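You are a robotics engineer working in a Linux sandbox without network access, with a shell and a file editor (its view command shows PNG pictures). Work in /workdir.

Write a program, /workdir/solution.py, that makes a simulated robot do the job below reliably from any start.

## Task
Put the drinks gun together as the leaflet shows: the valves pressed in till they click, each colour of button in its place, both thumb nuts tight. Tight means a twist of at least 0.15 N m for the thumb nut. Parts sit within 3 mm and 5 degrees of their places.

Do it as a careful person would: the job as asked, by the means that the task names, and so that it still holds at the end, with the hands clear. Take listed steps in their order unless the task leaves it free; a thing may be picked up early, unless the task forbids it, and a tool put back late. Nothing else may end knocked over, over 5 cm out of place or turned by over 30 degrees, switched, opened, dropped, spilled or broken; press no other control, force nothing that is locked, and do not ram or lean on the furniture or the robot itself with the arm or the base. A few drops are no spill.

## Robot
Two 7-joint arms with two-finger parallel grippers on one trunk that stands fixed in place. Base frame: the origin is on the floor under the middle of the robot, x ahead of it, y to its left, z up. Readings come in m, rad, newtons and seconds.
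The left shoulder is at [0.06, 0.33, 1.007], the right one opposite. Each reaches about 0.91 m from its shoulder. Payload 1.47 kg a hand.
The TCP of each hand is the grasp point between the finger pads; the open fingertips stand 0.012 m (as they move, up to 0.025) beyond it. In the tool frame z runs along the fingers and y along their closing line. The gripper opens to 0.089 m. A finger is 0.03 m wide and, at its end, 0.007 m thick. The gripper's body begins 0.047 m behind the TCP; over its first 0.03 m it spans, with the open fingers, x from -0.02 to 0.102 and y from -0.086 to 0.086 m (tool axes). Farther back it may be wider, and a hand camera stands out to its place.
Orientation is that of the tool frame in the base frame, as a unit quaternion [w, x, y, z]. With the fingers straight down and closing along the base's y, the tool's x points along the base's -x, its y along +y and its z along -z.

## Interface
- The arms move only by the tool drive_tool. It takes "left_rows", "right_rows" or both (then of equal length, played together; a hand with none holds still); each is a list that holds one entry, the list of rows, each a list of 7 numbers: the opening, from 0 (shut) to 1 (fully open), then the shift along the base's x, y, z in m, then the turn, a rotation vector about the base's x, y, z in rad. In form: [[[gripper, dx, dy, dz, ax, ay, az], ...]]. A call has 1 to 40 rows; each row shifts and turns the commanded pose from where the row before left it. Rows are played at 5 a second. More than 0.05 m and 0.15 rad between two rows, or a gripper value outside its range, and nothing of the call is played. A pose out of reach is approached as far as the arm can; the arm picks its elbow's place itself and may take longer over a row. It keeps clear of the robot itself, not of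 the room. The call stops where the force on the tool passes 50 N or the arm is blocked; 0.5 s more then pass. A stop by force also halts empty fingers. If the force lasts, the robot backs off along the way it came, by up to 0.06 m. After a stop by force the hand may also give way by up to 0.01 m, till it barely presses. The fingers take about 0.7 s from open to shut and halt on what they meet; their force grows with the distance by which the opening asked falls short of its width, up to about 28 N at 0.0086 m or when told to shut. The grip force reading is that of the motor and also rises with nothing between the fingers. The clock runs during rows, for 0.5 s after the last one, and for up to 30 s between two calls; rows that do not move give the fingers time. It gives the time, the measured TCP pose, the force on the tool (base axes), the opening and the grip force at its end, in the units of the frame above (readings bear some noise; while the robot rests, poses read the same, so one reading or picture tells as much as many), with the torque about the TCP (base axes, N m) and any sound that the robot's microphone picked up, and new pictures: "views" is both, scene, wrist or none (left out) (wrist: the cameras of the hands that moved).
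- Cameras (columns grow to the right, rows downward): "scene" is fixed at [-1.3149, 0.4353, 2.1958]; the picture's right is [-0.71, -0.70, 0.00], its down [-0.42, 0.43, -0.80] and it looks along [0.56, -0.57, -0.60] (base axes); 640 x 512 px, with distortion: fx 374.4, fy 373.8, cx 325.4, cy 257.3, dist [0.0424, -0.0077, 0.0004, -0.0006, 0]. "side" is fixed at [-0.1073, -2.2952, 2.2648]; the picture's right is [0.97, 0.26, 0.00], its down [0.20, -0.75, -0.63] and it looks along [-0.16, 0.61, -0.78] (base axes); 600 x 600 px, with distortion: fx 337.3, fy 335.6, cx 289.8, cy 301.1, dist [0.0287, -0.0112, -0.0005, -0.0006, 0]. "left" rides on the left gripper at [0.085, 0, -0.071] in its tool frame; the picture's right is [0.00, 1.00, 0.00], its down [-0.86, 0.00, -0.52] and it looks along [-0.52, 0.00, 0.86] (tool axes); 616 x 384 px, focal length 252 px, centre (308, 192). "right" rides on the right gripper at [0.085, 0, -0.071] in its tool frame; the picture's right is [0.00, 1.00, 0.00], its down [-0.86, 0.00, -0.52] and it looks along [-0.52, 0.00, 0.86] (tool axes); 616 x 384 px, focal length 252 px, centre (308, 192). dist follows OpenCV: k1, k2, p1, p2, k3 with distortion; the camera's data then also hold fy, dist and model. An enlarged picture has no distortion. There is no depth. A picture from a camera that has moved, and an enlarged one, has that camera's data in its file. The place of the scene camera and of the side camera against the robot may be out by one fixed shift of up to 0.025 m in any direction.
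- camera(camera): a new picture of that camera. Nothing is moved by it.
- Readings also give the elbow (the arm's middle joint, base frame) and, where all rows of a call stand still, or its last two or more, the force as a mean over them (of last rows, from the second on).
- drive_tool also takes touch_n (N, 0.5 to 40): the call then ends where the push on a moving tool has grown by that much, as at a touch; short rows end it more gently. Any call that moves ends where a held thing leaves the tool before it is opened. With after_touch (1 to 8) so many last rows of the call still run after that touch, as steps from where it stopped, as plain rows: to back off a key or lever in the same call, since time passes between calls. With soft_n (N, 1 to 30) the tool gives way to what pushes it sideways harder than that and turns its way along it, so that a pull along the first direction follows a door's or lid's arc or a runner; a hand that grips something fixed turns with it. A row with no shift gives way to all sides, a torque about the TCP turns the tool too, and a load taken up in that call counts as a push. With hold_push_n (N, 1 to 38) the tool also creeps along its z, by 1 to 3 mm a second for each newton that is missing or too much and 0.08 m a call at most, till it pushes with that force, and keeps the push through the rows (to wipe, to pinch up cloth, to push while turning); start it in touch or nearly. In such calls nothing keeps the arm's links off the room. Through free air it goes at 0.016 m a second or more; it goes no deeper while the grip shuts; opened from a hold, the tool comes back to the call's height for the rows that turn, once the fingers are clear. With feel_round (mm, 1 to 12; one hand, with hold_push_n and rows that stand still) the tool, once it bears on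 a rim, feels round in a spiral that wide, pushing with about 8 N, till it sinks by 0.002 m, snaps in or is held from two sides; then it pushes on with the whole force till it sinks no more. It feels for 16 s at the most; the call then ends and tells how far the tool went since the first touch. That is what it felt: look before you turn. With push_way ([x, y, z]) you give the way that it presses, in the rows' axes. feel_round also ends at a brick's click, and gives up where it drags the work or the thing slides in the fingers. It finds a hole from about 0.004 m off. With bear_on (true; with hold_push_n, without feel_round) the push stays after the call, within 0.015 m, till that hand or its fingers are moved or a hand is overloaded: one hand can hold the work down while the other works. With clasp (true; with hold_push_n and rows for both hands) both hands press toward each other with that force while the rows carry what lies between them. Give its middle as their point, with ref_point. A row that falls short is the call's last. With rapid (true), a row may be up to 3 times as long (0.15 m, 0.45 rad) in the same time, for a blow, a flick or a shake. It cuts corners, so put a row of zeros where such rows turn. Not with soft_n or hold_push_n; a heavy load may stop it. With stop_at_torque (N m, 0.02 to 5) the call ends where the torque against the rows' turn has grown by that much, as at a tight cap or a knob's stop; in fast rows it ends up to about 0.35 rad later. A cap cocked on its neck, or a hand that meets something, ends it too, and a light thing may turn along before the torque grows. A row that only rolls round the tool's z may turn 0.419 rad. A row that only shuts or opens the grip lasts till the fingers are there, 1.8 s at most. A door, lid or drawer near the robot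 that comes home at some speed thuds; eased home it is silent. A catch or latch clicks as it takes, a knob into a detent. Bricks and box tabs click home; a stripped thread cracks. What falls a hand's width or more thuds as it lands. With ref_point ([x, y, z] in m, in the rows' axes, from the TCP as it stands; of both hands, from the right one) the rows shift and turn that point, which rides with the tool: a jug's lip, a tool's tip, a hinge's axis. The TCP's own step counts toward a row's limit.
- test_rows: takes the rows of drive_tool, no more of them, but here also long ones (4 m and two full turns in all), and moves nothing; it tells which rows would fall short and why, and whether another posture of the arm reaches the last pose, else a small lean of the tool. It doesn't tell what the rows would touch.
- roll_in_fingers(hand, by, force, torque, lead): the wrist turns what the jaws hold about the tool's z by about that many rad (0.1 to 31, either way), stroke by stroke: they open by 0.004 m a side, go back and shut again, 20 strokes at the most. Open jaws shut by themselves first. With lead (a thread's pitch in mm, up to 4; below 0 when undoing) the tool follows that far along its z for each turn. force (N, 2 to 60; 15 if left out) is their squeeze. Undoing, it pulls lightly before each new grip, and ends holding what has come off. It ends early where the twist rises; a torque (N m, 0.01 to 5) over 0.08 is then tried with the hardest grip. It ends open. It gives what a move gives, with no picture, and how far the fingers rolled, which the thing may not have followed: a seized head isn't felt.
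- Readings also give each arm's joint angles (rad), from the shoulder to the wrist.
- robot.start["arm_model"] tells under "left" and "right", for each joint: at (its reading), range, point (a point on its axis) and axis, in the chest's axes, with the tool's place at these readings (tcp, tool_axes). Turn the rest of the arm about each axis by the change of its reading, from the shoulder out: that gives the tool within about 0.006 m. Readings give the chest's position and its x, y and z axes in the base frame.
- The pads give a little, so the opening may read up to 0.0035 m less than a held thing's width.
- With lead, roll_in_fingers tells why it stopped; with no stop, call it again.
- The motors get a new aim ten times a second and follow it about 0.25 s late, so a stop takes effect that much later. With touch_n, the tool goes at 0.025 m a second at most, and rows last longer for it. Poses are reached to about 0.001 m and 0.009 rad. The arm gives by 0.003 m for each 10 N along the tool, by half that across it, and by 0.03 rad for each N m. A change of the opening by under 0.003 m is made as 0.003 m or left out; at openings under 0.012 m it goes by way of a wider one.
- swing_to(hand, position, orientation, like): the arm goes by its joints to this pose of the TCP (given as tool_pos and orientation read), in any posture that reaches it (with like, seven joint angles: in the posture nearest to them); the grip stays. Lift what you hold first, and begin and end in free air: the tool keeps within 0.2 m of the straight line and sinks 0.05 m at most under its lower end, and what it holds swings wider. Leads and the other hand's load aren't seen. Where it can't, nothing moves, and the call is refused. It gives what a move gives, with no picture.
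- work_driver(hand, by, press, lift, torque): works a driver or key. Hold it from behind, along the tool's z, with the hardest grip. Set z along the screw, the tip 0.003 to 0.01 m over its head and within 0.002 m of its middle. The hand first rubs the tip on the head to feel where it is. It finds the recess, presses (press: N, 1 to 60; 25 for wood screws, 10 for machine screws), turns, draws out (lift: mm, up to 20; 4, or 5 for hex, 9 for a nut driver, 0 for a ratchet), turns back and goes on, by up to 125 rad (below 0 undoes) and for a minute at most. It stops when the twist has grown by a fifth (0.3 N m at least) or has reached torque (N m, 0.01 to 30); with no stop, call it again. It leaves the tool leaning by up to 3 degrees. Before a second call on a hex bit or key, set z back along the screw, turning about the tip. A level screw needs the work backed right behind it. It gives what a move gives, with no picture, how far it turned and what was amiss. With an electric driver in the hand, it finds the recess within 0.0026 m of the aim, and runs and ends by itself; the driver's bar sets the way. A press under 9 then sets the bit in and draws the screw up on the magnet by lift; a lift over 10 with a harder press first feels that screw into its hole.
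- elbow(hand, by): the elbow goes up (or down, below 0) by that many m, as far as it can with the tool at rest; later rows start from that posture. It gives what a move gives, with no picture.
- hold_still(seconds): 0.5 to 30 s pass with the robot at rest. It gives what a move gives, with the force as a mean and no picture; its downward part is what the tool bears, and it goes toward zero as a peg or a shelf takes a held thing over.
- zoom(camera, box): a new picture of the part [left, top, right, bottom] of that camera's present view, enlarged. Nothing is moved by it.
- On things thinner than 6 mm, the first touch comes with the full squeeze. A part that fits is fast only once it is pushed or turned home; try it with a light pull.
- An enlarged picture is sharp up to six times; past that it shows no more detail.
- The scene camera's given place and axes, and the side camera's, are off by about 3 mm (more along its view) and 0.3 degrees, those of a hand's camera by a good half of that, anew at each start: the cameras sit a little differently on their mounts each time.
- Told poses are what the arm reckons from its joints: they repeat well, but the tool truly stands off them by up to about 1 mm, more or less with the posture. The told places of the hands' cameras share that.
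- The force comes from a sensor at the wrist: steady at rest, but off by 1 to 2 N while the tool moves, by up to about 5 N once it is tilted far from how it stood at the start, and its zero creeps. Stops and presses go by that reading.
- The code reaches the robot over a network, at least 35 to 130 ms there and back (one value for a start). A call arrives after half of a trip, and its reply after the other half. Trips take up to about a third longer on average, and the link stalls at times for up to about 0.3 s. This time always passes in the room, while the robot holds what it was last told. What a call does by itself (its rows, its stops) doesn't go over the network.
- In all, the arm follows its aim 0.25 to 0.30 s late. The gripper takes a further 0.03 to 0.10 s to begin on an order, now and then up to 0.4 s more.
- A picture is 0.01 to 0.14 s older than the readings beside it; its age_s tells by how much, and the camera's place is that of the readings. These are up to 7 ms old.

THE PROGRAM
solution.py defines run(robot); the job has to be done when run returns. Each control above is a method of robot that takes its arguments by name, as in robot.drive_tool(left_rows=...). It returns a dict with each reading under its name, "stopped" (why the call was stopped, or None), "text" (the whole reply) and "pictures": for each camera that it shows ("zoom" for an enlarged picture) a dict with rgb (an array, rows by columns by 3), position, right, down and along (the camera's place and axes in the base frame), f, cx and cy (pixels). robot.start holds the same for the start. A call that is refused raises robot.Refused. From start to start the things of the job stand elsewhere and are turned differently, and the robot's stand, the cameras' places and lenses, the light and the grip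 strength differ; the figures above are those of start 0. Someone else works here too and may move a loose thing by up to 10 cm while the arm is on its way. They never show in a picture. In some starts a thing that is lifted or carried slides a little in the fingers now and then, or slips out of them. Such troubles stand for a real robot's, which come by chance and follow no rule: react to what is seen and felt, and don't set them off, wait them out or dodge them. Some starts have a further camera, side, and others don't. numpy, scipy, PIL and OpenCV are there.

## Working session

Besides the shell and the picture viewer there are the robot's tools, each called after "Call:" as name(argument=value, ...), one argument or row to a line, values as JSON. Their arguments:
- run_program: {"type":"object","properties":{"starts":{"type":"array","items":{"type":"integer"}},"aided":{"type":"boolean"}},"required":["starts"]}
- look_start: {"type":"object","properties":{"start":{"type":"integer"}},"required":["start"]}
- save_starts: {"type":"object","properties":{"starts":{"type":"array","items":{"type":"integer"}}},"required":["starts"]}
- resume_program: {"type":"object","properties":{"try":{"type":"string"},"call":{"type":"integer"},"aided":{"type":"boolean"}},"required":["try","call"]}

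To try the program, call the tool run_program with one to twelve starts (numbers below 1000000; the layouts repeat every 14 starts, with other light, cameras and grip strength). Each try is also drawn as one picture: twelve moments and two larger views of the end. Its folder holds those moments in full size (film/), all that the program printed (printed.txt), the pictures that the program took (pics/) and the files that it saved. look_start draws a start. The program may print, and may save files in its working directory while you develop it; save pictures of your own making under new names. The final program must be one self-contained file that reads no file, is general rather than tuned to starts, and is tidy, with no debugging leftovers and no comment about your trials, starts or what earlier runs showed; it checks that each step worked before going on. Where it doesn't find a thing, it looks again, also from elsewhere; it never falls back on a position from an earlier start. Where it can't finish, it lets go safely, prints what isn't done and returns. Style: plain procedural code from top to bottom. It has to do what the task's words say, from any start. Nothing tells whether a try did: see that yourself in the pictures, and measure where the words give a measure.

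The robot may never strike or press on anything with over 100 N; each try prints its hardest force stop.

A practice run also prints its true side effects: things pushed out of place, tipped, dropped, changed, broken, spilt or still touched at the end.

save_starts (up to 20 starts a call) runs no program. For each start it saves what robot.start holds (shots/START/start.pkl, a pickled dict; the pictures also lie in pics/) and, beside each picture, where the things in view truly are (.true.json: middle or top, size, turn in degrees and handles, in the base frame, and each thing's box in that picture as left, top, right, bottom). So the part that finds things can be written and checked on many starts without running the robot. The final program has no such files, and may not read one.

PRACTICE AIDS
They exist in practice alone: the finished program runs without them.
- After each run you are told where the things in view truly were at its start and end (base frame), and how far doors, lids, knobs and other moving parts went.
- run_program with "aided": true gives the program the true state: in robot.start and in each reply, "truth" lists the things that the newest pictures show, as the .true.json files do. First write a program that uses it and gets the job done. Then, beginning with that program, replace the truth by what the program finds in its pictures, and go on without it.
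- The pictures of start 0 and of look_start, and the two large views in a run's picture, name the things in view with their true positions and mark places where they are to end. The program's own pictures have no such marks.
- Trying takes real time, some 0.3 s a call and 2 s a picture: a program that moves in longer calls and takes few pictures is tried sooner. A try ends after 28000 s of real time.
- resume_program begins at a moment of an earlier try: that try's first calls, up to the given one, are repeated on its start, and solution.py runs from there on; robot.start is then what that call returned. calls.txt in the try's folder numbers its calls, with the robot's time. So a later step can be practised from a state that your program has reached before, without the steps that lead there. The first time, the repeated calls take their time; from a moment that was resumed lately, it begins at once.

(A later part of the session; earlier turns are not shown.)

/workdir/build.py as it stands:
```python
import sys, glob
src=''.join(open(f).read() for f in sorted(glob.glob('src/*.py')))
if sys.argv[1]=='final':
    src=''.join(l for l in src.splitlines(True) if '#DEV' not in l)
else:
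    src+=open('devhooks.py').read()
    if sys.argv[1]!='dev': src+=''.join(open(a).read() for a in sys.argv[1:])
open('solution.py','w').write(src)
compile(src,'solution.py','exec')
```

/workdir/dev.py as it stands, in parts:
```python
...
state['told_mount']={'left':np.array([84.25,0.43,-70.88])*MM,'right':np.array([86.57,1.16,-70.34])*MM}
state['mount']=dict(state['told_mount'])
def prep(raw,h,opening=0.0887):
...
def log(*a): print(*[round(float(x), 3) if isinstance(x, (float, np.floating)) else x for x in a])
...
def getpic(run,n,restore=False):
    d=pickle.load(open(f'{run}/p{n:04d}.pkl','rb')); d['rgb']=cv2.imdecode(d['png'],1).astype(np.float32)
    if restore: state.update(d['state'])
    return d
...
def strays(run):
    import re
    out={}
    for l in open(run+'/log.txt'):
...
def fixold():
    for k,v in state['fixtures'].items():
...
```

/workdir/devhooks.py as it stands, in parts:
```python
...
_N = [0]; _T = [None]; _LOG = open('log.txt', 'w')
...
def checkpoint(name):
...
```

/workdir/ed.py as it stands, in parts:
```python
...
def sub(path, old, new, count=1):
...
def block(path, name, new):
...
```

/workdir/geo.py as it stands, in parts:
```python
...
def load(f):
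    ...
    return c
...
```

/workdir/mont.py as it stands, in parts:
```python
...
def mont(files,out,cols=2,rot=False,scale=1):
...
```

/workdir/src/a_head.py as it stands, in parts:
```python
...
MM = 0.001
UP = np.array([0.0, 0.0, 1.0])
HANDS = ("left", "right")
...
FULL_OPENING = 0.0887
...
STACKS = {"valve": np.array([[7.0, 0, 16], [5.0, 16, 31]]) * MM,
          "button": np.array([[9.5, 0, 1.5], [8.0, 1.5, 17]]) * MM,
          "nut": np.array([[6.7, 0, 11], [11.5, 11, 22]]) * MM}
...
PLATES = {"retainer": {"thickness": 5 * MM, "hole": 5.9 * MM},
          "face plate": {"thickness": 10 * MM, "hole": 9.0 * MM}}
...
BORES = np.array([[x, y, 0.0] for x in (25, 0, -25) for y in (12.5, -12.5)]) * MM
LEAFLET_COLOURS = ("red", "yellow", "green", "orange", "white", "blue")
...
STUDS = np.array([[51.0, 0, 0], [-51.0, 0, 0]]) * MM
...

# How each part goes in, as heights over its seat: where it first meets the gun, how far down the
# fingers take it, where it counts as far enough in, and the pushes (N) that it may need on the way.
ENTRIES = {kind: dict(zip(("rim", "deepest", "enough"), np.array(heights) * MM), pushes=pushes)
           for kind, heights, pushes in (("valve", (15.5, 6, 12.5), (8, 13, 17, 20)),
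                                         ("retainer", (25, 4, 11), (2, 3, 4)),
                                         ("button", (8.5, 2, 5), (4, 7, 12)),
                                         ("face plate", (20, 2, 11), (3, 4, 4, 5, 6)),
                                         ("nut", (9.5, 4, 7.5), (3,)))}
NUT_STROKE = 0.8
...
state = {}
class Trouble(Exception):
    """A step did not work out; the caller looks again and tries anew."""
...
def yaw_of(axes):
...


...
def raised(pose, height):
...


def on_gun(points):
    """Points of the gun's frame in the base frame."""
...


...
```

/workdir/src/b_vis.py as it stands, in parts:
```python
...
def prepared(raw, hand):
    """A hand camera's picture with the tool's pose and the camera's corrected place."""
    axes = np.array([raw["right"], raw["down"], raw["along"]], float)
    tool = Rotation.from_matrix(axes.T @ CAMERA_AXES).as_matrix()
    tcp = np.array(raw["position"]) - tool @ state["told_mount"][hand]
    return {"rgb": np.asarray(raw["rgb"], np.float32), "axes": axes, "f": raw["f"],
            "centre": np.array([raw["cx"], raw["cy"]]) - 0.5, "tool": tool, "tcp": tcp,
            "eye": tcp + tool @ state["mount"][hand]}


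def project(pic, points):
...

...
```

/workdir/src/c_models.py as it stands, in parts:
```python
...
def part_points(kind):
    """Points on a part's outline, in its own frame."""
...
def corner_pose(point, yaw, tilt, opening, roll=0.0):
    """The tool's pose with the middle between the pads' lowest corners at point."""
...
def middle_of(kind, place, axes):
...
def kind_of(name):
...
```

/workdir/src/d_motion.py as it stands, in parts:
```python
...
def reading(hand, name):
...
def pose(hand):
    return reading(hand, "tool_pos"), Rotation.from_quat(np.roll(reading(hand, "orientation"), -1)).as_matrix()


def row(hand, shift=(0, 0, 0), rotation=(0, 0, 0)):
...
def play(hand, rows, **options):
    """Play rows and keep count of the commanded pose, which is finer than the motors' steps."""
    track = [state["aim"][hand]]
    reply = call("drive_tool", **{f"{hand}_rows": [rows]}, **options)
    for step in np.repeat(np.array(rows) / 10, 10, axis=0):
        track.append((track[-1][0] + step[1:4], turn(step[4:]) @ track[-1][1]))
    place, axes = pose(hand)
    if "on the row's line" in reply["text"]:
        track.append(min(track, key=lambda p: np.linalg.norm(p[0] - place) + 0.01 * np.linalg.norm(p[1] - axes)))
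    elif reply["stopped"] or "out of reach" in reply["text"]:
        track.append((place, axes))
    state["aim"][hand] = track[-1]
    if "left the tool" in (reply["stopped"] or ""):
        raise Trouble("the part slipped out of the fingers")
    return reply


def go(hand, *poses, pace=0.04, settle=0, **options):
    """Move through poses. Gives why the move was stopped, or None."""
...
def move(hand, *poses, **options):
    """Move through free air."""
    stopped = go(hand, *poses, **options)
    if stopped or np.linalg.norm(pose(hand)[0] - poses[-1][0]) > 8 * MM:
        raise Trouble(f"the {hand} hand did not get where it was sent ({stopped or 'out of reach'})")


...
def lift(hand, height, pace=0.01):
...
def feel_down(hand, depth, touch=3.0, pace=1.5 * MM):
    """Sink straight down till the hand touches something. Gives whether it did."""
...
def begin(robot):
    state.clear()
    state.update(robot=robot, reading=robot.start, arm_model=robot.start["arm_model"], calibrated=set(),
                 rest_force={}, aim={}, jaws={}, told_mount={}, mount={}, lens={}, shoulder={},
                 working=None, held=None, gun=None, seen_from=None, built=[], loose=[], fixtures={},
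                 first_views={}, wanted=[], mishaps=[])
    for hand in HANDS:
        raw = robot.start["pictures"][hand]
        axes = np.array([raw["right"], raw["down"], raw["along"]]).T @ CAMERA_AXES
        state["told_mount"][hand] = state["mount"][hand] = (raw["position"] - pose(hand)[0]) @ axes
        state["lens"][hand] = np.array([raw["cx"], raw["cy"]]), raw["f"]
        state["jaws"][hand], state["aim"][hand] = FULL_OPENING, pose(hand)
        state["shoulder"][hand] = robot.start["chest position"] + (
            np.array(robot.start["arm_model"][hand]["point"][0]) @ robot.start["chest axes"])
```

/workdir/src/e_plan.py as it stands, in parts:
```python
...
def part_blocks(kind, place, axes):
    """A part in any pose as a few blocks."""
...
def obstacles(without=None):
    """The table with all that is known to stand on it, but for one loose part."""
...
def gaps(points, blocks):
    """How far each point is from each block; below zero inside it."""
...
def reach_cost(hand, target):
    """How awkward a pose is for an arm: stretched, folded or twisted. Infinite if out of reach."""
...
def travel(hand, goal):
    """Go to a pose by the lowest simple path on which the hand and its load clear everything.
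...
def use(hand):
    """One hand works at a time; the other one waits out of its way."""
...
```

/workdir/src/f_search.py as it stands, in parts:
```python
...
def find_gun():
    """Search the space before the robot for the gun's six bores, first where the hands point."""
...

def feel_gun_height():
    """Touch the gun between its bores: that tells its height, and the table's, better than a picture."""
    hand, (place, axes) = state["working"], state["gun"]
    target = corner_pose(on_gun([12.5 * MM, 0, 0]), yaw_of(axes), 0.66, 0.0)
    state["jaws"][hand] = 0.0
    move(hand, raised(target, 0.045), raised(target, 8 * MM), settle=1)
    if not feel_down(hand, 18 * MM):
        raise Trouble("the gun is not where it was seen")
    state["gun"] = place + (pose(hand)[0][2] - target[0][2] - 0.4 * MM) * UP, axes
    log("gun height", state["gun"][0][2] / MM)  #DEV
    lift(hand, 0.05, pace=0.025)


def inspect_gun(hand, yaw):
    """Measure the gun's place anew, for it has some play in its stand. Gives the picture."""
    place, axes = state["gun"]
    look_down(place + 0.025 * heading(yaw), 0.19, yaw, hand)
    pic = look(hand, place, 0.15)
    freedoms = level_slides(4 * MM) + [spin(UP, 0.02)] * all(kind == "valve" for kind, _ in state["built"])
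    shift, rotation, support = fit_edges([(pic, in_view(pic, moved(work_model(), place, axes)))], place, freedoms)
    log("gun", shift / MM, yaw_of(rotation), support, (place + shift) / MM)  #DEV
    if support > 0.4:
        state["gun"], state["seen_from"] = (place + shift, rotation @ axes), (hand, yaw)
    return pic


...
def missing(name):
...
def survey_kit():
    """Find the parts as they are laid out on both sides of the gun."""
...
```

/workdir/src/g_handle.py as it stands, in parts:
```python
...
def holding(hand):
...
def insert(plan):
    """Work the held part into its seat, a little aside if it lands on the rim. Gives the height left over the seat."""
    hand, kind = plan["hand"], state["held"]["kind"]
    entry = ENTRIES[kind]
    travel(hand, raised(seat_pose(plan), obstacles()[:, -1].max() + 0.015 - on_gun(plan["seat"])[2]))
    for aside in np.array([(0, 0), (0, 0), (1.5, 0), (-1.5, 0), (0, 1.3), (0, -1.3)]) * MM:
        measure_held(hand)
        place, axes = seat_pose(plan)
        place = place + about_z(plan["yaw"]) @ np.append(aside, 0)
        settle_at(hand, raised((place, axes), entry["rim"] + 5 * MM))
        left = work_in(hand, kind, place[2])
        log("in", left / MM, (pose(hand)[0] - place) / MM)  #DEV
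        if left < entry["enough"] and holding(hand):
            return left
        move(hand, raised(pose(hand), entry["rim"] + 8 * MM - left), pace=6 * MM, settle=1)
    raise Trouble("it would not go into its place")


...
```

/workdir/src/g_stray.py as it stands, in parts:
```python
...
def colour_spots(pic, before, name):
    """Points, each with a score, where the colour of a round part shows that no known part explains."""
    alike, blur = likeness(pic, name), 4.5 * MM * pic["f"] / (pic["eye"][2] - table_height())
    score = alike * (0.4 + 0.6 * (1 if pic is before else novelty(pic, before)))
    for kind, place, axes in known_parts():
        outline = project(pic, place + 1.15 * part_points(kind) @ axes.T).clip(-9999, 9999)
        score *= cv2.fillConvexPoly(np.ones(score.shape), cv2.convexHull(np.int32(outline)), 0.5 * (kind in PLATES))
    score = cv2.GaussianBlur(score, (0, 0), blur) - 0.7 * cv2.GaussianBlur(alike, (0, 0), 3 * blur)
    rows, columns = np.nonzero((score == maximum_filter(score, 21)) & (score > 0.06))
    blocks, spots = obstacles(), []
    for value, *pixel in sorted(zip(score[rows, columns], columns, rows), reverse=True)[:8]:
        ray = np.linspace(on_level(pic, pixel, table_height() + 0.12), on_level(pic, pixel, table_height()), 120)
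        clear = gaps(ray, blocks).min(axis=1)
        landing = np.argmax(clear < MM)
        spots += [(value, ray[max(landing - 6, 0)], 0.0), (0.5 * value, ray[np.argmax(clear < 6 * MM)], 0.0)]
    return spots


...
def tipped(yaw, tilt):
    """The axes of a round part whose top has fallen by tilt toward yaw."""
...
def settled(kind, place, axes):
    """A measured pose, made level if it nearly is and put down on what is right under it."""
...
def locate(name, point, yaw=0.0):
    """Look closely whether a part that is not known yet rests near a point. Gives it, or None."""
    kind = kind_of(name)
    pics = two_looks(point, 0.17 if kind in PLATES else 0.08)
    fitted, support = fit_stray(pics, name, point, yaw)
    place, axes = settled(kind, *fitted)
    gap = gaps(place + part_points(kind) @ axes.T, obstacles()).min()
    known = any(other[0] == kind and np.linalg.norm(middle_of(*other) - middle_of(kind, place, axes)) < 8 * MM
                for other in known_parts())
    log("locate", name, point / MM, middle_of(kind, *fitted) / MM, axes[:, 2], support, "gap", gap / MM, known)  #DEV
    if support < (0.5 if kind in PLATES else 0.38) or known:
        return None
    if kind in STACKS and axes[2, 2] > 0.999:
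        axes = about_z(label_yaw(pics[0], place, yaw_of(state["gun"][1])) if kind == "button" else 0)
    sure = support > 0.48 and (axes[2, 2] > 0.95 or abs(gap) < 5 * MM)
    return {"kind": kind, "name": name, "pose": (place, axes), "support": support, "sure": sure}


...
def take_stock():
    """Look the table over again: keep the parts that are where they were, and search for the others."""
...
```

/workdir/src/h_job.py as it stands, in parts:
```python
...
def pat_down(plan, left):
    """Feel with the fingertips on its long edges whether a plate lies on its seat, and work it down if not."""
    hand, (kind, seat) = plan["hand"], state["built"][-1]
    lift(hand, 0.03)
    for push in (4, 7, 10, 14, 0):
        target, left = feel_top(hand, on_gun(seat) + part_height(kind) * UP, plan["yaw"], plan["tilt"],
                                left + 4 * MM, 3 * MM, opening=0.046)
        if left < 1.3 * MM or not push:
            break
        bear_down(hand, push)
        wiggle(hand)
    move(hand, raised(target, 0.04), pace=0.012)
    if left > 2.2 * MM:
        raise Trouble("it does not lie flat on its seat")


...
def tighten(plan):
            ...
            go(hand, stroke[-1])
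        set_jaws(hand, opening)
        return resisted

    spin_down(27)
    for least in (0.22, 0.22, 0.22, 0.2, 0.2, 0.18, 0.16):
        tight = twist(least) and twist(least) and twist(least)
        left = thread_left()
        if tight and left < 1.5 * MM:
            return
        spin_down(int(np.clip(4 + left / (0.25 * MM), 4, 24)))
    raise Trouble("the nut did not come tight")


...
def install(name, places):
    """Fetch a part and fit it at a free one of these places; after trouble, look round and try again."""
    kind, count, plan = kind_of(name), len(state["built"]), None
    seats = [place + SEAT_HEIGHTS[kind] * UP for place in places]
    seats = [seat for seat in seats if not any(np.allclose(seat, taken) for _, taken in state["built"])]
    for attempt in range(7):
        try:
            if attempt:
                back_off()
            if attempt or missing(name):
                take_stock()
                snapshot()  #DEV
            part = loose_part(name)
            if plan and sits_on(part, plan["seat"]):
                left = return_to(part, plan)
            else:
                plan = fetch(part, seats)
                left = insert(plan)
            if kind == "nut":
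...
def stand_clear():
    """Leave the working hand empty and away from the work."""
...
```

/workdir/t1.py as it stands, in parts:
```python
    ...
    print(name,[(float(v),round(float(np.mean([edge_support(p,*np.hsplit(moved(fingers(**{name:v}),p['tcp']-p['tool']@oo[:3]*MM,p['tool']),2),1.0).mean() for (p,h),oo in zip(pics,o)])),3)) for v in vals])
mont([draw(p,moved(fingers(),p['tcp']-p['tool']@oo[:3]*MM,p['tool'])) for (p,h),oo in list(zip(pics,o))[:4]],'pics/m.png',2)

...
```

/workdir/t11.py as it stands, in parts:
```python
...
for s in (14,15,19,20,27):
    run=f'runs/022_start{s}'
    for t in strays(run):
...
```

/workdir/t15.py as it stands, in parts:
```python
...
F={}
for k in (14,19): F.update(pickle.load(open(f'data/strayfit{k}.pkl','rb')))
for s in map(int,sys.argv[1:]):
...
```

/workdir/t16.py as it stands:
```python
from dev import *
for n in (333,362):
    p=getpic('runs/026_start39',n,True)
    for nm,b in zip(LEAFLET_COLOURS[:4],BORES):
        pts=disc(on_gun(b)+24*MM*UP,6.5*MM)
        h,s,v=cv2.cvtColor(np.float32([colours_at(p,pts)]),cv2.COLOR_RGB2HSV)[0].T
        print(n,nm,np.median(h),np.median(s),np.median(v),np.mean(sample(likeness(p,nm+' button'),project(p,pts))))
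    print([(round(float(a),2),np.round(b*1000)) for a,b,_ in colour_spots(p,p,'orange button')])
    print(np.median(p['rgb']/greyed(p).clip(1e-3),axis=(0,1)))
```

```bash
cd /workdir && python3 - <<'EOF'
from ed import *
# per-hand height offset
sub('src/d_motion.py','''    return reading(hand, "tool_pos"), Rotation.from_quat(np.roll(reading(hand, "orientation"), -1)).as_matrix()''',
'''    axes = Rotation.from_quat(np.roll(reading(hand, "orientation"), -1)).as_matrix()
    return reading(hand, "tool_pos") - state["sag"][hand] * UP, axes''')
sub('src/b_vis.py','''tcp = np.array(raw["position"]) - tool @ state["told_mount"][hand]''','''tcp = np.array(raw["position"]) - tool @ state["told_mount"][hand] - state["sag"][hand] * UP''')
sub('src/d_motion.py','''first_views={}, wanted=[], mishaps=[])''','''first_views={}, wanted=[], mishaps=[], sag=dict.fromkeys(HANDS, 0.0))''')
block('src/f_search.py','feel_gun_height','''
def feel_gun_height():
    """Touch the gun between its bores with each hand that reaches it.

    That tells its height, and the table's, better than a picture, and how far the two arms' readings differ.
    """
    first = state["working"]
    for hand in sorted(HANDS, key=lambda hand: hand != first):
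        target = corner_pose(on_gun([12.5 * MM, 0, 0]), yaw_of(state["gun"][1]), 0.66, 0.0)
        if hand != first and not np.isfinite(reach_cost(hand, raised(target, 0.045))):
            continue
        use(hand)
        state["jaws"][hand] = 0.0
        travel(hand, raised(target, 0.06))
        move(hand, raised(target, 8 * MM), settle=1)
        if not feel_down(hand, 18 * MM):
            raise Trouble("the gun is not where it was seen")
        error = pose(hand)[0][2] - target[0][2] - 0.4 * MM
        if hand == first:
            state["gun"] = raised(state["gun"], error)
        else:
            state["sag"][hand], state["aim"][hand] = error, raised(state["aim"][hand], -error)
        log("gun height", hand, state["gun"][0][2] / MM, error / MM)  #DEV
        lift(hand, 0.05, pace=0.025)
''')
sub('src/h_job.py','if left < 1.3 * MM or not push:','if left < 1.5 * MM or not push:')
sub('src/h_job.py','if left > 2.2 * MM:','if left > 2.8 * MM:')
sub('src/h_job.py','if tight and left < 1.5 * MM:','if tight and left < 2.2 * MM:')
# a stop for a thing that was never held
sub('src/d_motion.py','''    if "left the tool" in (reply["stopped"] or ""):''','''    if state["held"] and "left the tool" in (reply["stopped"] or ""):''')
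sub('src/d_motion.py','''    stopped = go(hand, *poses, **options)
    if stopped or''','''    stopped = go(hand, *poses, **options)
    if "left the tool" in (stopped or ""):
        stopped = go(hand, poses[-1], **options)
    if stopped or''')
# valve entry
sub('src/a_head.py','''# How each part goes in, as heights over its seat: where it first meets the gun, how far down the
# fingers take it, where it counts as far enough in, and the pushes (N) that it may need on the way.
ENTRIES = {kind: dict(zip(("rim", "deepest", "enough"), np.array(heights) * MM), pushes=pushes)
           for kind, heights, pushes in (("valve", (15.5, 6, 12.5), (8, 13, 17, 20)),
                                         ("retainer", (25, 4, 11), (2, 3, 4)),
                                         ("button", (8.5, 2, 5), (4, 7, 12)),
                                         ("face plate", (20, 2, 11), (3, 4, 4, 5, 6)),
                                         ("nut", (9.5, 4, 7.5), (3,)))}''','''# How each part goes in, as heights over its seat: where it first meets the gun, how far down the fingers
# take it, where it is well in and where it will do on a second go; then the pushes (N) that it may need.
ENTRIES = {kind: dict(zip(("rim", "deepest", "well in", "will do"), np.array(heights) * MM), pushes=pushes)
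           for kind, heights, pushes in (("valve", (15.5, 6, 8.5, 12.5), (8, 13, 17, 20)),
                                         ("retainer", (25, 4, 11, 11), (2, 3, 4)),
                                         ("button", (8.5, 2, 5, 5), (4, 7, 12)),
                                         ("face plate", (20, 2, 11, 11), (3, 4, 4, 5, 6)),
                                         ("nut", (9.5, 4, 7.5, 7.5), (3,)))}''')
sub('src/g_handle.py','''    for aside in np.array([(0, 0), (0, 0), (1.5, 0), (-1.5, 0), (0, 1.3), (0, -1.3)]) * MM:''','''    for again, aside in enumerate(np.array([(0, 0), (0, 0), (1.5, 0), (-1.5, 0), (0, 1.3), (0, -1.3)]) * MM):''')
sub('src/g_handle.py','''if left < entry["enough"] and holding(hand):''','''if left < entry["will do" if again else "well in"] and holding(hand):''')
# masks
sub('src/g_stray.py','''        outline = project(pic, place + 1.15 * part_points(kind) @ axes.T).clip(-9999, 9999)
        score *= cv2.fillConvexPoly(np.ones(score.shape), cv2.convexHull(np.int32(outline)), 0.5 * (kind in PLATES))
''','''        if kind in ("button", "nut") or name in ("valve", "white button"):
            outline = np.int32(project(pic, place + 1.15 * part_points(kind) @ axes.T).clip(-9999, 9999))
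            score *= cv2.fillConvexPoly(np.ones(score.shape), cv2.convexHull(outline), 0.5 * (kind in PLATES))
''')
sub('src/g_stray.py','''    gap = gaps(place + part_points(kind) @ axes.T, obstacles()).min()
''','''    gap = gaps(fitted[0] + part_points(kind) @ fitted[1].T, obstacles()).min()
''')
sub('src/g_stray.py','''    sure = support > 0.48 and (axes[2, 2] > 0.95 or abs(gap) < 5 * MM)
''','''    sure = support > 0.48 and (-3.6 * MM < gap < 5 * MM or (kind in STACKS and axes[2, 2] > 0.95))
''')
sub('src/h_job.py','''            if attempt or missing(name):
                take_stock()''','''            if plan and kind == "button" and missing(name):
                state["loose"].append({"kind": kind, "name": name, "pose": (on_gun(plan["seat"]), state["gun"][1])})
            if attempt or missing(name):
                take_stock()''')
s=open('dev.py').read()
s=s.replace("state['mount']=dict(state['told_mount'])","state['mount']=dict(state['told_mount']); state['sag']={'left':0.0,'right':0.0}; state['mishaps']=[]")
open('dev.py','w').write(s)
EOF
python3 build.py dev; python3 t16.py | grep '^\[('; grep -h "seated" runs/026*/log.txt | awk '{print $3, $NF}' | sort | awk '{if($1!=p){printf "\n%s",$1; p=$1} printf " %s",$2}'; echo; python3 t15.py 14 15 19 20 27 | cut -c1-120
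```

```text
[(0.67, array([751.,  -7., 826.])), (0.33, array([752.,  -6., 824.])), (0.65, array([761.,   8., 815.])), (0.33, array([757.,   3., 825.]))]
[(0.72, array([757.,   1., 826.])), (0.36, array([756.,   1., 825.]))]

blue 0.637 0.647 0.675 0.688 0.691 0.698 0.707 0.709 0.711 0.729 0.733 0.752
face 0.623 0.623 0.632 0.649 0.654 0.665 0.682 0.692 0.699 0.717 0.72
green 0.621 0.643 0.647 0.66 0.666 0.682 0.701 0.708 0.714 0.717 0.718 0.72
orange 0.659 0.662 0.667 0.678 0.691 0.702 0.704 0.713 0.718 0.728 0.728 0.735
red 0.645 0.661 0.686 0.686 0.699 0.704 0.731 0.737 0.749 0.75 0.759 0.76
retainer 0.622 0.623 0.639 0.648 0.649 0.659 0.662 0.662 0.665 0.67 0.671 0.706
white 0.585 0.6 0.613 0.635 0.637 0.643 0.662 0.67 0.679 0.691 0.693 0.697
yellow 0.629 0.648 0.649 0.65 0.658 0.662 0.671 0.672 0.681 0.69 0.697 0.723
14 green [21. 17.  8.] 0 dz0.3 r c0.3 yaw0.5 t0.95>0.95 w16/29 n2 ay0 1s
14 orang [-12.  74. -66.] 180 dz2.2 l c27.6 yaw-1.2 t0.25>0.25 w19/32 n2 ay-0 5s
14 white [-6.  9.  8.] 0 dz0.2 r c0.3 yaw0.5 t0.75>0.75 w16/29 n2 ay0 1s
14 blue  [-159. -125.  -65.] 95 dz1.6 r c12.9 yaw1.6 t0.25>0.38 w19/32 n2 ay-0 2s
14 valve [-208.  234.  -68.] 90 dz0.1 l c16.0 yaw-1.8 t0.00>0.00 w14/27 n2 ay-0 2s
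14 valve [ 31. -10.   6.] 93 dz2.1 r c16.8 yaw0.3 t1.10>1.15 w14/27 n2 ay-0 1s
14 valve [-96.  60. -68.] 90 dz1.4 l c17.0 yaw2.1 t0.00>0.00 w14/27 n2 ay-0 2s
14 valve [-112.   95.  -68.] 90 dz1.9 l c14.6 yaw-0.8 t0.95>-0.35 w10/23 n2 ay-0 1s
14 nut [-49.  68. -63.] 0 dz1.0 l c3.3 yaw-1.2 t0.00>0.00 w23/36 n2 ay-0 13s
14 nut [ -81. -156.  -63.] 180 dz2.8 r c15.7 yaw-0.6 t-0.35>1.20 w14/27 n2 ay-0 2s
15 red b [-28. -77. -43.] 0 dz-0.7 r c0.3 yaw0.3 t0.75>0.75 w16/29 n2 ay0 1s
15 yello [-162.  -92.  -64.] 98 dz-1.2 r c13.1 yaw1.9 t0.25>0.13 w19/32 n2 ay0 2s
15 green [-216.  -91.  -65.] 180 dz0.8 r c17.6 yaw0.0 t-0.20>1.20 w19/32 n2 ay-0 3s
15 blue  [-109. -155.  -65.] 0 dz-0.0 r c0.3 yaw0.2 t0.00>0.00 w16/29 n2 ay0 2s
15 valve [-177.  110.  -44.] 0 dz-3.4 r c0.0 yaw0.7 t0.25>0.25 w10/23 n2 ay-0 2s
15 valve [-22. -19. -62.] 90 dz-0.7 NONE 3s
15 valve [-146.  127.  -67.] 90 dz0.8 r c25.8 yaw-0.0 t0.95>0.95 w31/44 n2 ay-1 8s
15 valve [-105.   42.  -62.] 69 dz-0.1 l c16.7 yaw-1.6 t0.50>0.12 w14/27 n2 ay0 5s
15 nut [ 47. -22.  12.] 0 dz-1.0 r c0.2 yaw0.7 t1.10>1.10 w23/36 n2 ay-0 2s
19 red b [-262. -159.  -65.] 95 dz0.5 l c11.9 yaw-1.9 t1.10>-0.35 w16/29 n2 ay-0 2s
19 green [-5.  1.  8.] 0 dz-0.1 l c0.3 yaw-0.5 t0.75>0.75 w16/29 n2 ay0 1s
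19 orang [-31. -92. -66.] 180 dz1.5 NONE 14s
19 white [-99. -68. -66.] 180 dz0.7 l c19.1 yaw-2.3 t-0.20>1.20 w19/32 n2 ay-0 3s
19 blue  [-55. -63. -66.] 0 dz2.1 r c15.0 yaw1.5 t0.00>0.00 w19/32 n2 ay-0 14s
19 valve [ 90.  94. -68.] 90 dz1.3 l c22.7 yaw-0.2 t1.20>1.20 w31/44 n2 ay1 1s
19 valve [-39.  67. -68.] 90 dz1.2 l c54.1 yaw-1.8 t0.25>0.25 w32/40 n2 ay1 7s
19 valve [-186.   45.  -68.] 90 dz2.5 l c5.8 yaw0.0 t1.20>-0.31 w10/23 n2 ay-0 2s
19 valve [-85. 110. -51.] 90 dz1.1 l c12.9 yaw1.1 t0.00>-0.05 w14/27 n2 ay-0 1s
19 nut [ 68. 160. -63.] 0 dz0.5 l c0.0 yaw-0.3 t0.50>0.50 w23/36 n2 ay-0 1s
19 nut [ 16. -74. -64.] 68 dz0.6 r c28.9 yaw1.3 t0.75>0.75 w25/38 n2 ay-0 5s
20 red b [-187.  -41.  -65.] 95 dz3.3 r c19.7 yaw0.9 t0.25>0.25 w18/31 n2 ay1 6s
20 yello [-128. -142.  -66.] 0 dz2.5 r c0.3 yaw0.3 t0.00>0.00 w16/29 n2 ay0 2s
20 green [-99. -77. -66.] 0 dz2.6 r c0.3 yaw0.4 t0.75>0.75 w16/29 n2 ay-0 2s
20 white [-84. -67. -65.] 95 dz3.5 r c19.4 yaw-1.0 t-0.35>-0.35 w19/32 n2 ay0 5s
20 blue  [-179. -141.  -65.] 95 dz2.2 r c5.1 yaw0.0 t1.20>-0.35 w16/29 n2 ay-0 1s
20 valve [-90.  48. -68.] 90 dz2.4 l c34.7 yaw-1.3 t0.25>0.25 w32/45 n2 ay-1 8s
20 valve [-75.  -5. -63.] 90 dz-0.5 NONE 7s
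20 valve [-113.  -13.  -63.] 90 dz-0.5 NONE 9s
20 valve [ 59.  86. -68.] 90 dz3.2 l c6.1 yaw-0.1 t1.20>-0.34 w10/23 n2 ay-0 0s
20 valve [-187.  110.  -54.] 90 dz1.9 l c12.7 yaw-0.8 t1.20>-0.33 w10/18 n2 ay0 2s
27 white [ 19.  52. -65.] 95 dz1.0 l c21.1 yaw-0.8 t0.75>0.68 w18/31 n2 ay0 5s
27 blue  [-55. -87. -65.] 95 dz0.3 l c13.5 yaw-0.5 t-0.20>-0.17 w16/29 n2 ay-0 2s
27 valve [-28.  54. -68.] 90 dz0.8 l c30.4 yaw-0.8 t0.25>0.25 w31/44 n2 ay1 9s
27 valve [-157.  113.  -45.] 0 dz-2.2 l c0.0 yaw0.6 t0.00>0.00 w10/23 n2 ay0 2s
27 valve [-166.   98.  -54.] 90 dz-1.7 l c13.7 yaw2.8 t0.00>0.00 w14/27 n2 ay0 2s
27 valve [-23.  -8.   6.] 94 dz1.2 l c12.7 yaw-0.6 t0.25>0.11 w14/27 n2 ay0 1s
27 valve [ 33.  61. -68.] 90 dz2.1 NONE 8s
27 valve [-141.   97.  -55.] 0 dz-0.2 l c1.4 yaw1.3 t1.20>1.20 w10/23 n2 ay0 14s
27 nut [39. 14. 11.] 90 dz-0.3 l c1.4 yaw-0.1 t1.20>-0.35 w23/36 n2 ay0 1s
```

```bash
cd /workdir && cat > t17.py <<'EOF'
from dev import *
import sys,time
F={}
for k in (14,19): F.update(pickle.load(open(f'data/strayfit{k}.pkl','rb')))
CASES=[]
ims=[]
for s in (15,19,20,27):
    run=f'runs/022_start{s}'
    for t in strays(run):
        p=getpic(run,t['pics'][0],True); fixold(); k=t['kind']
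        gp=np.round((t['c']-state['gun'][0])@state['gun'][1]*1000)
        if not any(np.abs(gp[:2]-q).max()<2 for q in ([-22,-19],[-31,-92],[-75,-5],[-113,-13],[33,61],[-39,67])): continue
        if (s,t['pics'][0]) in F and F[s,t['pics'][0]][3]>0.38: _,pl,ax,_=F[s,t['pics'][0]]
        else:
            ax=tipped(np.radians(t['yaw']+90),np.radians(t['tilt'])); pl=t['c']-middle_of(k,0,ax)+UP*MM*(k=='valve')
        pl,ax=settled(k,pl,ax)
        part=dict(kind=k,name=t['name'],pose=(pl,ax)); state['loose'].append(part)
        CASES.append((s,gp,pickle.loads(pickle.dumps({k:v for k,v in state.items()}))))
        im=np.full((520,520,3),255,np.uint8)
        B=obstacles()[1:]
        xs,ys=np.meshgrid(np.linspace(0.13,-0.26,520),np.linspace(0.195,-0.195,520),indexing='ij')
        P=on_gun(np.dstack([xs,ys,0*xs]))
        for b in sorted(B,key=lambda b:b[-1]):
            P[...,2]=(b[-1]+max(b[-2],0.7))/2
            m=gaps(P,b[None])[...,0]<0
            im[m]=int(230-(b[-1]-0.73)*1800)
        for b in part_blocks(k,pl,ax):
            b=np.array(b); P[...,2]=(b[-1]+b[-2])/2; im[gaps(P,b[None])[...,0]<0]=(0,0,255)
        cv2.putText(im,f'{s} {gp}',(5,20),0,0.6,(255,0,0),2); ims.append(im)
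pickle.dump(CASES,open('data/hard.pkl','wb'))
mont(ims,'pics/m.png',3,False,0.8)
EOF
python3 t17.py
```

```text
(no output)
```

View /workdir/pics/m.png

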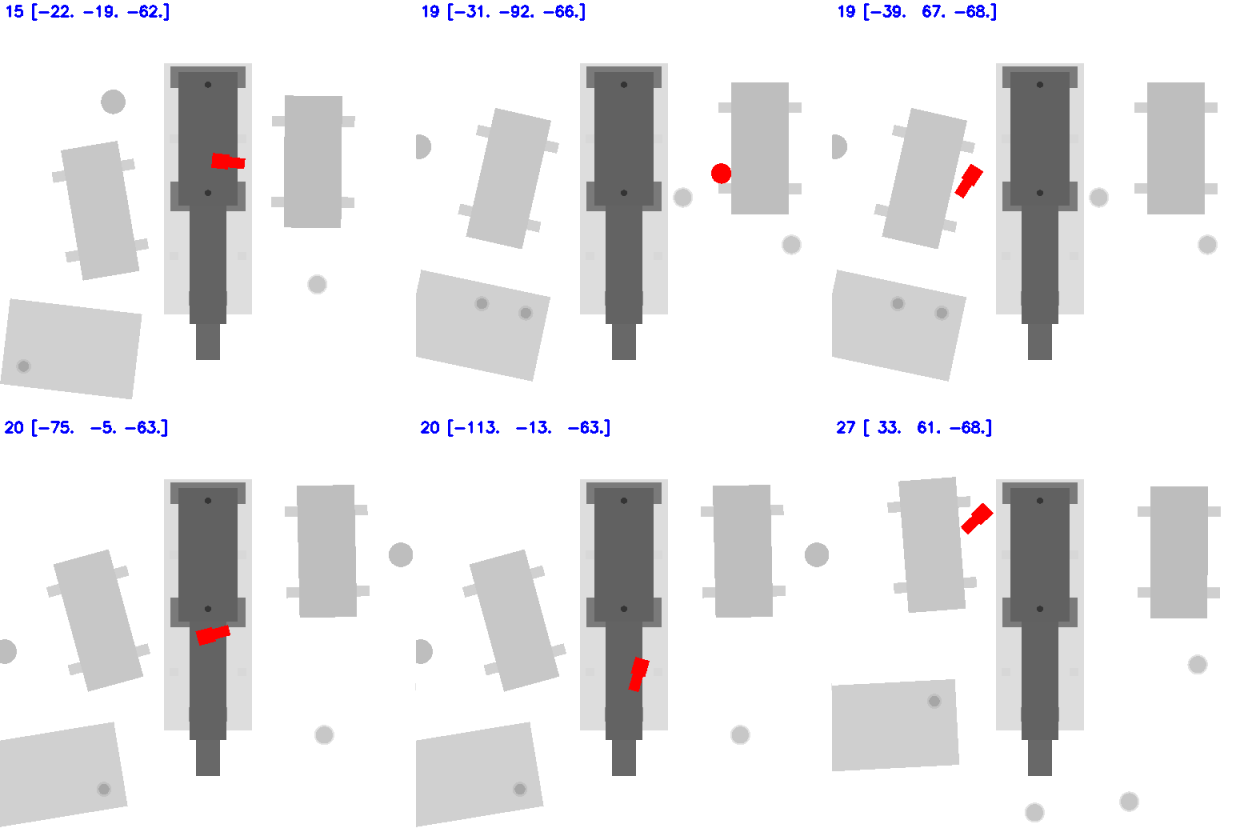

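```bash
cd /workdir && cat > x13.py <<'EOF'
# stress test: let go of parts at a random moment after the lift
_rng = np.random.default_rng()
_timer = [None]; _done = set(); P_DROP = 0.8
_play, _take = play, take
def print(*a, **k):
    import builtins
    if k.get('file'): builtins.print(*a, **k)
def take(part, plan):
    _timer[0] = None
    _take(part, plan)
    key = len(state['built']), part['name']
    if key not in _done:
        _done.add(key)
        if _rng.random() < P_DROP: _timer[0] = int(_rng.integers(0, 19))
def play(hand, rows, **options):
    if _timer[0] is not None and state['held'] and state['jaws'][hand] == 0:
        if _timer[0] < len(rows):
            k = _timer[0]; _timer[0] = None
            w = (state['held']['width'] + 0.004) / FULL_OPENING
            rows = [list(r) for r in rows] + [row(hand)] * 3
            for r in rows[k:k + 3]: r[0] = w
            rows = rows[:40]
            log('DROP', state['held']['name'], k, len(rows))
            _play(hand, rows, **options)
            raise Trouble('dropped')
        _timer[0] -= len(rows)
    return _play(hand, rows, **options)
_fetch = fetch
_none = [0]
class Skip(Exception): pass
def fetch(part, seats):
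    try:
        return _fetch(part, seats)
    except Trouble as t:
        if 'no hand' in str(t):
            _pk.dump({k: v for k, v in state.items() if k not in ('robot', 'first_views')}, open(f'hard{_N[0]}.pkl', 'wb'))
            _none[0] += 1
            if _none[0] >= 2: raise Skip()
        raise
def run(robot):
    import builtins
    steps = [("valve", [bore]) for bore in BORES] + [("retainer", [np.zeros(3)])]
    steps += [(f"{colour} button", [bore]) for colour, bore in zip(LEAFLET_COLOURS, BORES)]
    steps += [("face plate", [np.zeros(3)]), ("nut", STUDS), ("nut", STUDS)]
    begin(robot)
    state["wanted"] = [name for name, _ in steps]
    find_gun(); feel_gun_height(); survey_kit(); checkpoint("b0")
    for name, places in steps:
        _none[0] = 0
        if kind_of(name) == 'button' and not any(k == 'valve' and np.allclose(s[:2], places[0][:2]) for k, s in state['built']): continue
        try:
            install(name, places)
        except (Trouble, Skip) as t:
            builtins.print('FAILED', name, _N[0]); log('FAILED', name)
            if name in PLATES or name == 'valve': break
            state['wanted'].remove(name)
    stand_clear()
EOF
python3 build.py x13.py
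```

```text
(no output)
```

Call:
run_program(
  starts=[12,13,2,3,8,10],
  aided=true,
)

```text
start 12: the program ran to its end; ended at 994 s after 707 calls; force stops 0; side effects: none; picture: runs/027_start12/film.png
truly, at the start (base frame, m): red button middle [0.679, -0.129, 0.738], turned -108.0 degrees; yellow button middle [0.54, -0.086, 0.738], turned -128.0 degrees; green button middle [0.52, -0.02, 0.738], turned -96.0 degrees; orange button middle [0.588, -0.19, 0.738], turned -110.0 degrees; white button middle [0.61, -0.063, 0.738], turned -98.0 degrees; blue button middle [0.68, -0.046, 0.738], turned -93.0 degrees; retainer plate middle [0.755, 0.115, 0.744], turned -103.0 degrees; face plate middle [0.776, -0.107, 0.747], turned -76.0 degrees; valve cartridge middle [0.54, 0.222, 0.749], turned -79.0 degrees; valve cartridge middle [0.548, 0.18, 0.749], turned -79.0 degrees; valve cartridge middle [0.556, 0.139, 0.749], turned -79.0 degrees; valve cartridge middle [0.581, 0.23, 0.749], turned -79.0 degrees; valve cartridge middle [0.589, 0.189, 0.749], turned -79.0 degrees; valve cartridge middle [0.597, 0.147, 0.749], turned -79.0 degrees; thumb nut middle [0.748, 0.217, 0.741], turned -57.0 degrees; thumb nut middle [0.754, -0.2, 0.741], turned -83.0 degrees
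truly, at the end (base frame, m): red button middle [0.671, -0.135, 0.738], turned -108.0 degrees; yellow button middle [0.54, -0.086, 0.738], turned -128.0 degrees; green button middle [0.52, -0.02, 0.738], turned -96.0 degrees; orange button middle [0.588, -0.19, 0.738], turned -110.0 degrees; white button middle [0.61, -0.063, 0.738], turned -98.0 degrees; blue button middle [0.623, -0.049, 0.738], turned -19.0 degrees; retainer plate middle [0.755, 0.115, 0.744], turned -103.0 degrees; face plate middle [0.777, -0.107, 0.747], turned -75.0 degrees; valve cartridge middle [0.779, 0.028, 0.804], turned -56.0 degrees; valve cartridge middle [0.779, 0.003, 0.804], turned -93.0 degrees; valve cartridge middle [0.646, -0.184, 0.736], turned 104.0 degrees; valve cartridge middle [0.754, 0.028, 0.804], turned -93.0 degrees; valve cartridge middle [0.589, 0.189, 0.749], turned -79.0 degrees; valve cartridge middle [0.597, 0.147, 0.749], turned -79.0 degrees; thumb nut middle [0.748, 0.217, 0.741], turned -57.0 degrees; thumb nut middle [0.754, -0.2, 0.741], turned -83.0 degrees
FAILED valve 704

start 13: the program ran to its end; ended at 2677 s after 1733 calls; force stops 0; side effects: none; picture: runs/027_start13/film.png
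truly, at the start (base frame, m): red button middle [0.419, 0.322, 0.738], turned -83.0 degrees; yellow button middle [0.556, 0.368, 0.738], turned -37.0 degrees; green button middle [0.349, 0.376, 0.738], turned -61.0 degrees; orange button middle [0.541, 0.264, 0.738], turned -75.0 degrees; white button middle [0.518, 0.426, 0.738], turned -28.0 degrees; blue button middle [0.482, 0.324, 0.738], turned -56.0 degrees; retainer plate middle [0.459, 0.623, 0.744], turned -40.0 degrees; face plate middle [0.618, 0.455, 0.747], turned -45.0 degrees; valve cartridge middle [0.266, 0.542, 0.749], turned -42.0 degrees; valve cartridge middle [0.297, 0.514, 0.749], turned -42.0 degrees; valve cartridge middle [0.329, 0.486, 0.749], turned -42.0 degrees; valve cartridge middle [0.294, 0.573, 0.749], turned -42.0 degrees; valve cartridge middle [0.325, 0.545, 0.749], turned -42.0 degrees; valve cartridge middle [0.357, 0.517, 0.749], turned -42.0 degrees; thumb nut middle [0.299, 0.67, 0.741], turned -24.0 degrees; thumb nut middle [0.666, 0.389, 0.741], turned -40.0 degrees
truly, at the end (base frame, m): red button middle [0.419, 0.322, 0.738], turned -83.0 degrees; yellow button middle [0.556, 0.368, 0.738], turned -37.0 degrees; green button middle [0.349, 0.376, 0.738], turned -61.0 degrees; orange button middle [0.541, 0.264, 0.738], turned -75.0 degrees; white button middle [0.518, 0.426, 0.738], turned -28.0 degrees; blue button middle [0.482, 0.324, 0.738], turned -56.0 degrees; retainer plate middle [0.459, 0.623, 0.744], turned -40.0 degrees; face plate middle [0.618, 0.455, 0.747], turned -45.0 degrees; valve cartridge middle [0.532, 0.571, 0.804], turned -11.0 degrees; valve cartridge middle [0.549, 0.553, 0.803], turned -45.0 degrees; valve cartridge middle [0.514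, 0.553, 0.803], turned -8.0 degrees; valve cartridge middle [0.501, 0.531, 0.741], turned -109.0 degrees; valve cartridge middle [0.532, 0.535, 0.805], turned -28.0 degrees; valve cartridge middle [0.496, 0.535, 0.804], turned 5.0 degrees; thumb nut middle [0.299, 0.67, 0.741], turned -24.0 degrees; thumb nut middle [0.666, 0.389, 0.741], turned -40.0 degrees
FAILED valve 1721

start 2: the program ran to its end; ended at 1816 s after 1210 calls; force stops 0; side effects: retainer rest tipped; picture: runs/027_start2/film.png
truly, at the start (base frame, m): red button middle [0.649, -0.148, 0.738], turned -98.0 degrees; yellow button middle [0.566, -0.196, 0.738], turned -73.0 degrees; green button middle [0.606, -0.048, 0.738], turned -119.0 degrees; orange button middle [0.554, -0.078, 0.738], turned -68.0 degrees; white button middle [0.638, -0.108, 0.738], turned -73.0 degrees; blue button middle [0.697, -0.11, 0.738], turned -84.0 degrees; retainer plate middle [0.719, 0.118, 0.744], turned -88.0 degrees; face plate middle [0.792, -0.116, 0.747], turned -91.0 degrees; valve cartridge middle [0.528, 0.203, 0.749], turned -63.0 degrees; valve cartridge middle [0.547, 0.166, 0.749], turned -63.0 degrees; valve cartridge middle [0.566, 0.129, 0.749], turned -63.0 degrees; valve cartridge middle [0.565, 0.222, 0.749], turned -63.0 degrees; valve cartridge middle [0.584, 0.185, 0.749], turned -63.0 degrees; valve cartridge middle [0.603, 0.148, 0.749], turned -63.0 degrees; thumb nut middle [0.685, 0.235, 0.741], turned -69.0 degrees; thumb nut middle [0.811, -0.186, 0.741], turned -57.0 degrees
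truly, at the end (base frame, m): red button middle [0.649, -0.148, 0.738], turned -98.0 degrees; yellow button middle [0.566, -0.196, 0.738], turned -73.0 degrees; green button middle [0.606, -0.048, 0.738], turned -119.0 degrees; orange button middle [0.554, -0.078, 0.738], turned -68.0 degrees; white button middle [0.638, -0.108, 0.738], turned -73.0 degrees; blue button middle [0.697, -0.11, 0.738], turned -84.0 degrees; retainer plate middle [0.678, 0.119, 0.732], turned -68.0 degrees; face plate middle [0.792, -0.116, 0.747], turned -91.0 degrees; valve cartridge middle [0.78, 0.027, 0.804], turned 134.0 degrees; valve cartridge middle [0.754, 0.027, 0.804], turned -137.0 degrees; valve cartridge middle [0.779, 0.002, 0.804], turned -84.0 degrees; valve cartridge middle [0.565, 0.223, 0.749], turned -63.0 degrees; valve cartridge middle [0.584, 0.185, 0.749], turned -63.0 degrees; valve cartridge middle [0.786, 0.014, 0.818], turned -91.0 degrees; thumb nut middle [0.685, 0.235, 0.741], turned -69.0 degrees; thumb nut middle [0.811, -0.186, 0.741], turned -57.0 degrees
FAILED valve 1206

start 3: the program ran to its end; ended at 778 s after 585 calls; force stops 0; side effects: none; picture: runs/027_start3/film.png
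truly, at the start (base frame, m): red button middle [0.583, -0.043, 0.738], turned -66.0 degrees; yellow button middle [0.51, -0.148, 0.738], turned -100.0 degrees; green button middle [0.653, -0.144, 0.738], turned -87.0 degrees; orange button middle [0.55, -0.12, 0.738], turned -106.0 degrees; white button middle [0.673, -0.041, 0.738], turned -73.0 degrees; blue button middle [0.601, -0.137, 0.738], turned -106.0 degrees; retainer plate middle [0.783, 0.126, 0.744], turned -82.0 degrees; face plate middle [0.772, -0.093, 0.747], turned -98.0 degrees; valve cartridge middle [0.626, 0.238, 0.749], turned -88.0 degrees; valve cartridge middle [0.628, 0.196, 0.749], turned -88.0 degrees; valve cartridge middle [0.629, 0.154, 0.749], turned -88.0 degrees; valve cartridge middle [0.668, 0.239, 0.749], turned -88.0 degrees; valve cartridge middle [0.67, 0.198, 0.749], turned -88.0 degrees; valve cartridge middle [0.671, 0.156, 0.749], turned -88.0 degrees; thumb nut middle [0.77, 0.232, 0.741], turned -78.0 degrees; thumb nut middle [0.7, -0.177, 0.741], turned -79.0 degrees
truly, at the end (base frame, m): red button middle [0.583, -0.043, 0.738], turned -66.0 degrees; yellow button middle [0.51, -0.148, 0.738], turned -100.0 degrees; green button middle [0.653, -0.144, 0.738], turned -87.0 degrees; orange button middle [0.55, -0.12, 0.738], turned -106.0 degrees; white button middle [0.673, -0.041, 0.738], turned -73.0 degrees; blue button middle [0.639, -0.204, 0.738], turned -109.0 degrees; retainer plate middle [0.783, 0.126, 0.744], turned -82.0 degrees; face plate middle [0.772, -0.093, 0.747], turned -98.0 degrees; valve cartridge middle [0.779, 0.028, 0.804], turned -132.0 degrees; valve cartridge middle [0.543, 0.115, 0.736], turned -114.0 degrees; valve cartridge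 middle [0.629, 0.154, 0.749], turned -88.0 degrees; valve cartridge middle [0.668, 0.239, 0.749], turned -88.0 degrees; valve cartridge middle [0.67, 0.198, 0.749], turned -88.0 degrees; valve cartridge middle [0.671, 0.156, 0.749], turned -88.0 degrees; thumb nut middle [0.77, 0.232, 0.741], turned -78.0 degrees; thumb nut middle [0.7, -0.177, 0.741], turned -79.0 degrees
FAILED valve 582

start 8: the program ran to its end; ended at 665 s after 512 calls; force stops 0; side effects: none; picture: runs/027_start8/film.png
truly, at the start (base frame, m): red button middle [0.689, -0.184, 0.738], turned -68.0 degrees; yellow button middle [0.543, -0.092, 0.738], turned -108.0 degrees; green button middle [0.668, -0.146, 0.738], turned -92.0 degrees; orange button middle [0.607, -0.175, 0.738], turned -98.0 degrees; white button middle [0.631, -0.053, 0.738], turned -95.0 degrees; blue button middle [0.641, -0.102, 0.738], turned -97.0 degrees; retainer plate middle [0.761, 0.114, 0.744], turned -78.0 degrees; face plate middle [0.778, -0.088, 0.747], turned -74.0 degrees; valve cartridge middle [0.577, 0.226, 0.749], turned -75.0 degrees; valve cartridge middle [0.588, 0.185, 0.749], turned -75.0 degrees; valve cartridge middle [0.599, 0.145, 0.749], turned -75.0 degrees; valve cartridge middle [0.618, 0.237, 0.749], turned -75.0 degrees; valve cartridge middle [0.629, 0.196, 0.749], turned -75.0 degrees; valve cartridge middle [0.64, 0.156, 0.749], turned -75.0 degrees; thumb nut middle [0.711, 0.193, 0.741], turned -101.0 degrees; thumb nut middle [0.729, -0.162, 0.741], turned -92.0 degrees
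truly, at the end (base frame, m): red button middle [0.689, -0.184, 0.738], turned -68.0 degrees; yellow button middle [0.543, -0.092, 0.738], turned -108.0 degrees; green button middle [0.668, -0.146, 0.738], turned -92.0 degrees; orange button middle [0.607, -0.175, 0.738], turned -98.0 degrees; white button middle [0.631, -0.053, 0.738], turned -95.0 degrees; blue button middle [0.641, -0.102, 0.738], turned -97.0 degrees; retainer plate middle [0.761, 0.114, 0.744], turned -78.0 degrees; face plate middle [0.778, -0.088, 0.747], turned -74.0 degrees; valve cartridge middle [0.78, 0.003, 0.803], turned -120.0 degrees; valve cartridge middle [0.52, 0.167, 0.736], turned -43.0 degrees; valve cartridge middle [0.78, 0.028, 0.804], turned 99.0 degrees; valve cartridge middle [0.618, 0.237, 0.749], turned -75.0 degrees; valve cartridge middle [0.629, 0.196, 0.749], turned -75.0 degrees; valve cartridge middle [0.64, 0.156, 0.749], turned -75.0 degrees; thumb nut middle [0.711, 0.193, 0.741], turned -101.0 degrees; thumb nut middle [0.729, -0.162, 0.741], turned -92.0 degrees
FAILED valve 506

start 10: the program ran to its end; ended at 477 s after 362 calls; force stops 0; side effects: none; picture: runs/027_start10/film.png
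truly, at the start (base frame, m): red button middle [0.636, -0.136, 0.738], turned -111.0 degrees; yellow button middle [0.51, -0.053, 0.738], turned -83.0 degrees; green button middle [0.602, -0.043, 0.738], turned -57.0 degrees; orange button middle [0.529, -0.159, 0.738], turned -63.0 degrees; white button middle [0.644, -0.076, 0.738], turned -103.0 degrees; blue button middle [0.677, -0.201, 0.738], turned -90.0 degrees; retainer plate middle [0.774, 0.114, 0.744], turned -92.0 degrees; face plate middle [0.759, -0.088, 0.747], turned -101.0 degrees; valve cartridge middle [0.614, 0.178, 0.749], turned -82.0 degrees; valve cartridge middle [0.62, 0.137, 0.749], turned -82.0 degrees; valve cartridge middle [0.626, 0.095, 0.749], turned -82.0 degrees; valve cartridge middle [0.656, 0.184, 0.749], turned -82.0 degrees; valve cartridge middle [0.662, 0.143, 0.749], turned -82.0 degrees; valve cartridge middle [0.668, 0.101, 0.749], turned -82.0 degrees; thumb nut middle [0.767, 0.243, 0.741], turned -88.0 degrees; thumb nut middle [0.723, -0.191, 0.741], turned -85.0 degrees
truly, at the end (base frame, m): red button middle [0.636, -0.136, 0.738], turned -111.0 degrees; yellow button middle [0.51, -0.053, 0.738], turned -83.0 degrees; green button middle [0.602, -0.043, 0.738], turned -57.0 degrees; orange button middle [0.529, -0.159, 0.738], turned -63.0 degrees; white button middle [0.644, -0.076, 0.738], turned -103.0 degrees; blue button middle [0.677, -0.201, 0.738], turned -90.0 degrees; retainer plate middle [0.774, 0.114, 0.744], turned -92.0 degrees; face plate middle [0.759, -0.088, 0.747], turned -101.0 degrees; valve cartridge middle [0.614, 0.178, 0.749], turned -82.0 degrees; valve cartridge middle [0.62, 0.137, 0.749], turned -82.0 degrees; valve cartridge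 middle [0.545, 0.115, 0.736], turned -48.0 degrees; valve cartridge middle [0.656, 0.184, 0.749], turned -82.0 degrees; valve cartridge middle [0.662, 0.143, 0.749], turned -82.0 degrees; valve cartridge middle [0.668, 0.101, 0.749], turned -82.0 degrees; thumb nut middle [0.767, 0.243, 0.741], turned -88.0 degrees; thumb nut middle [0.723, -0.191, 0.741], turned -85.0 degrees
FAILED valve 359
```

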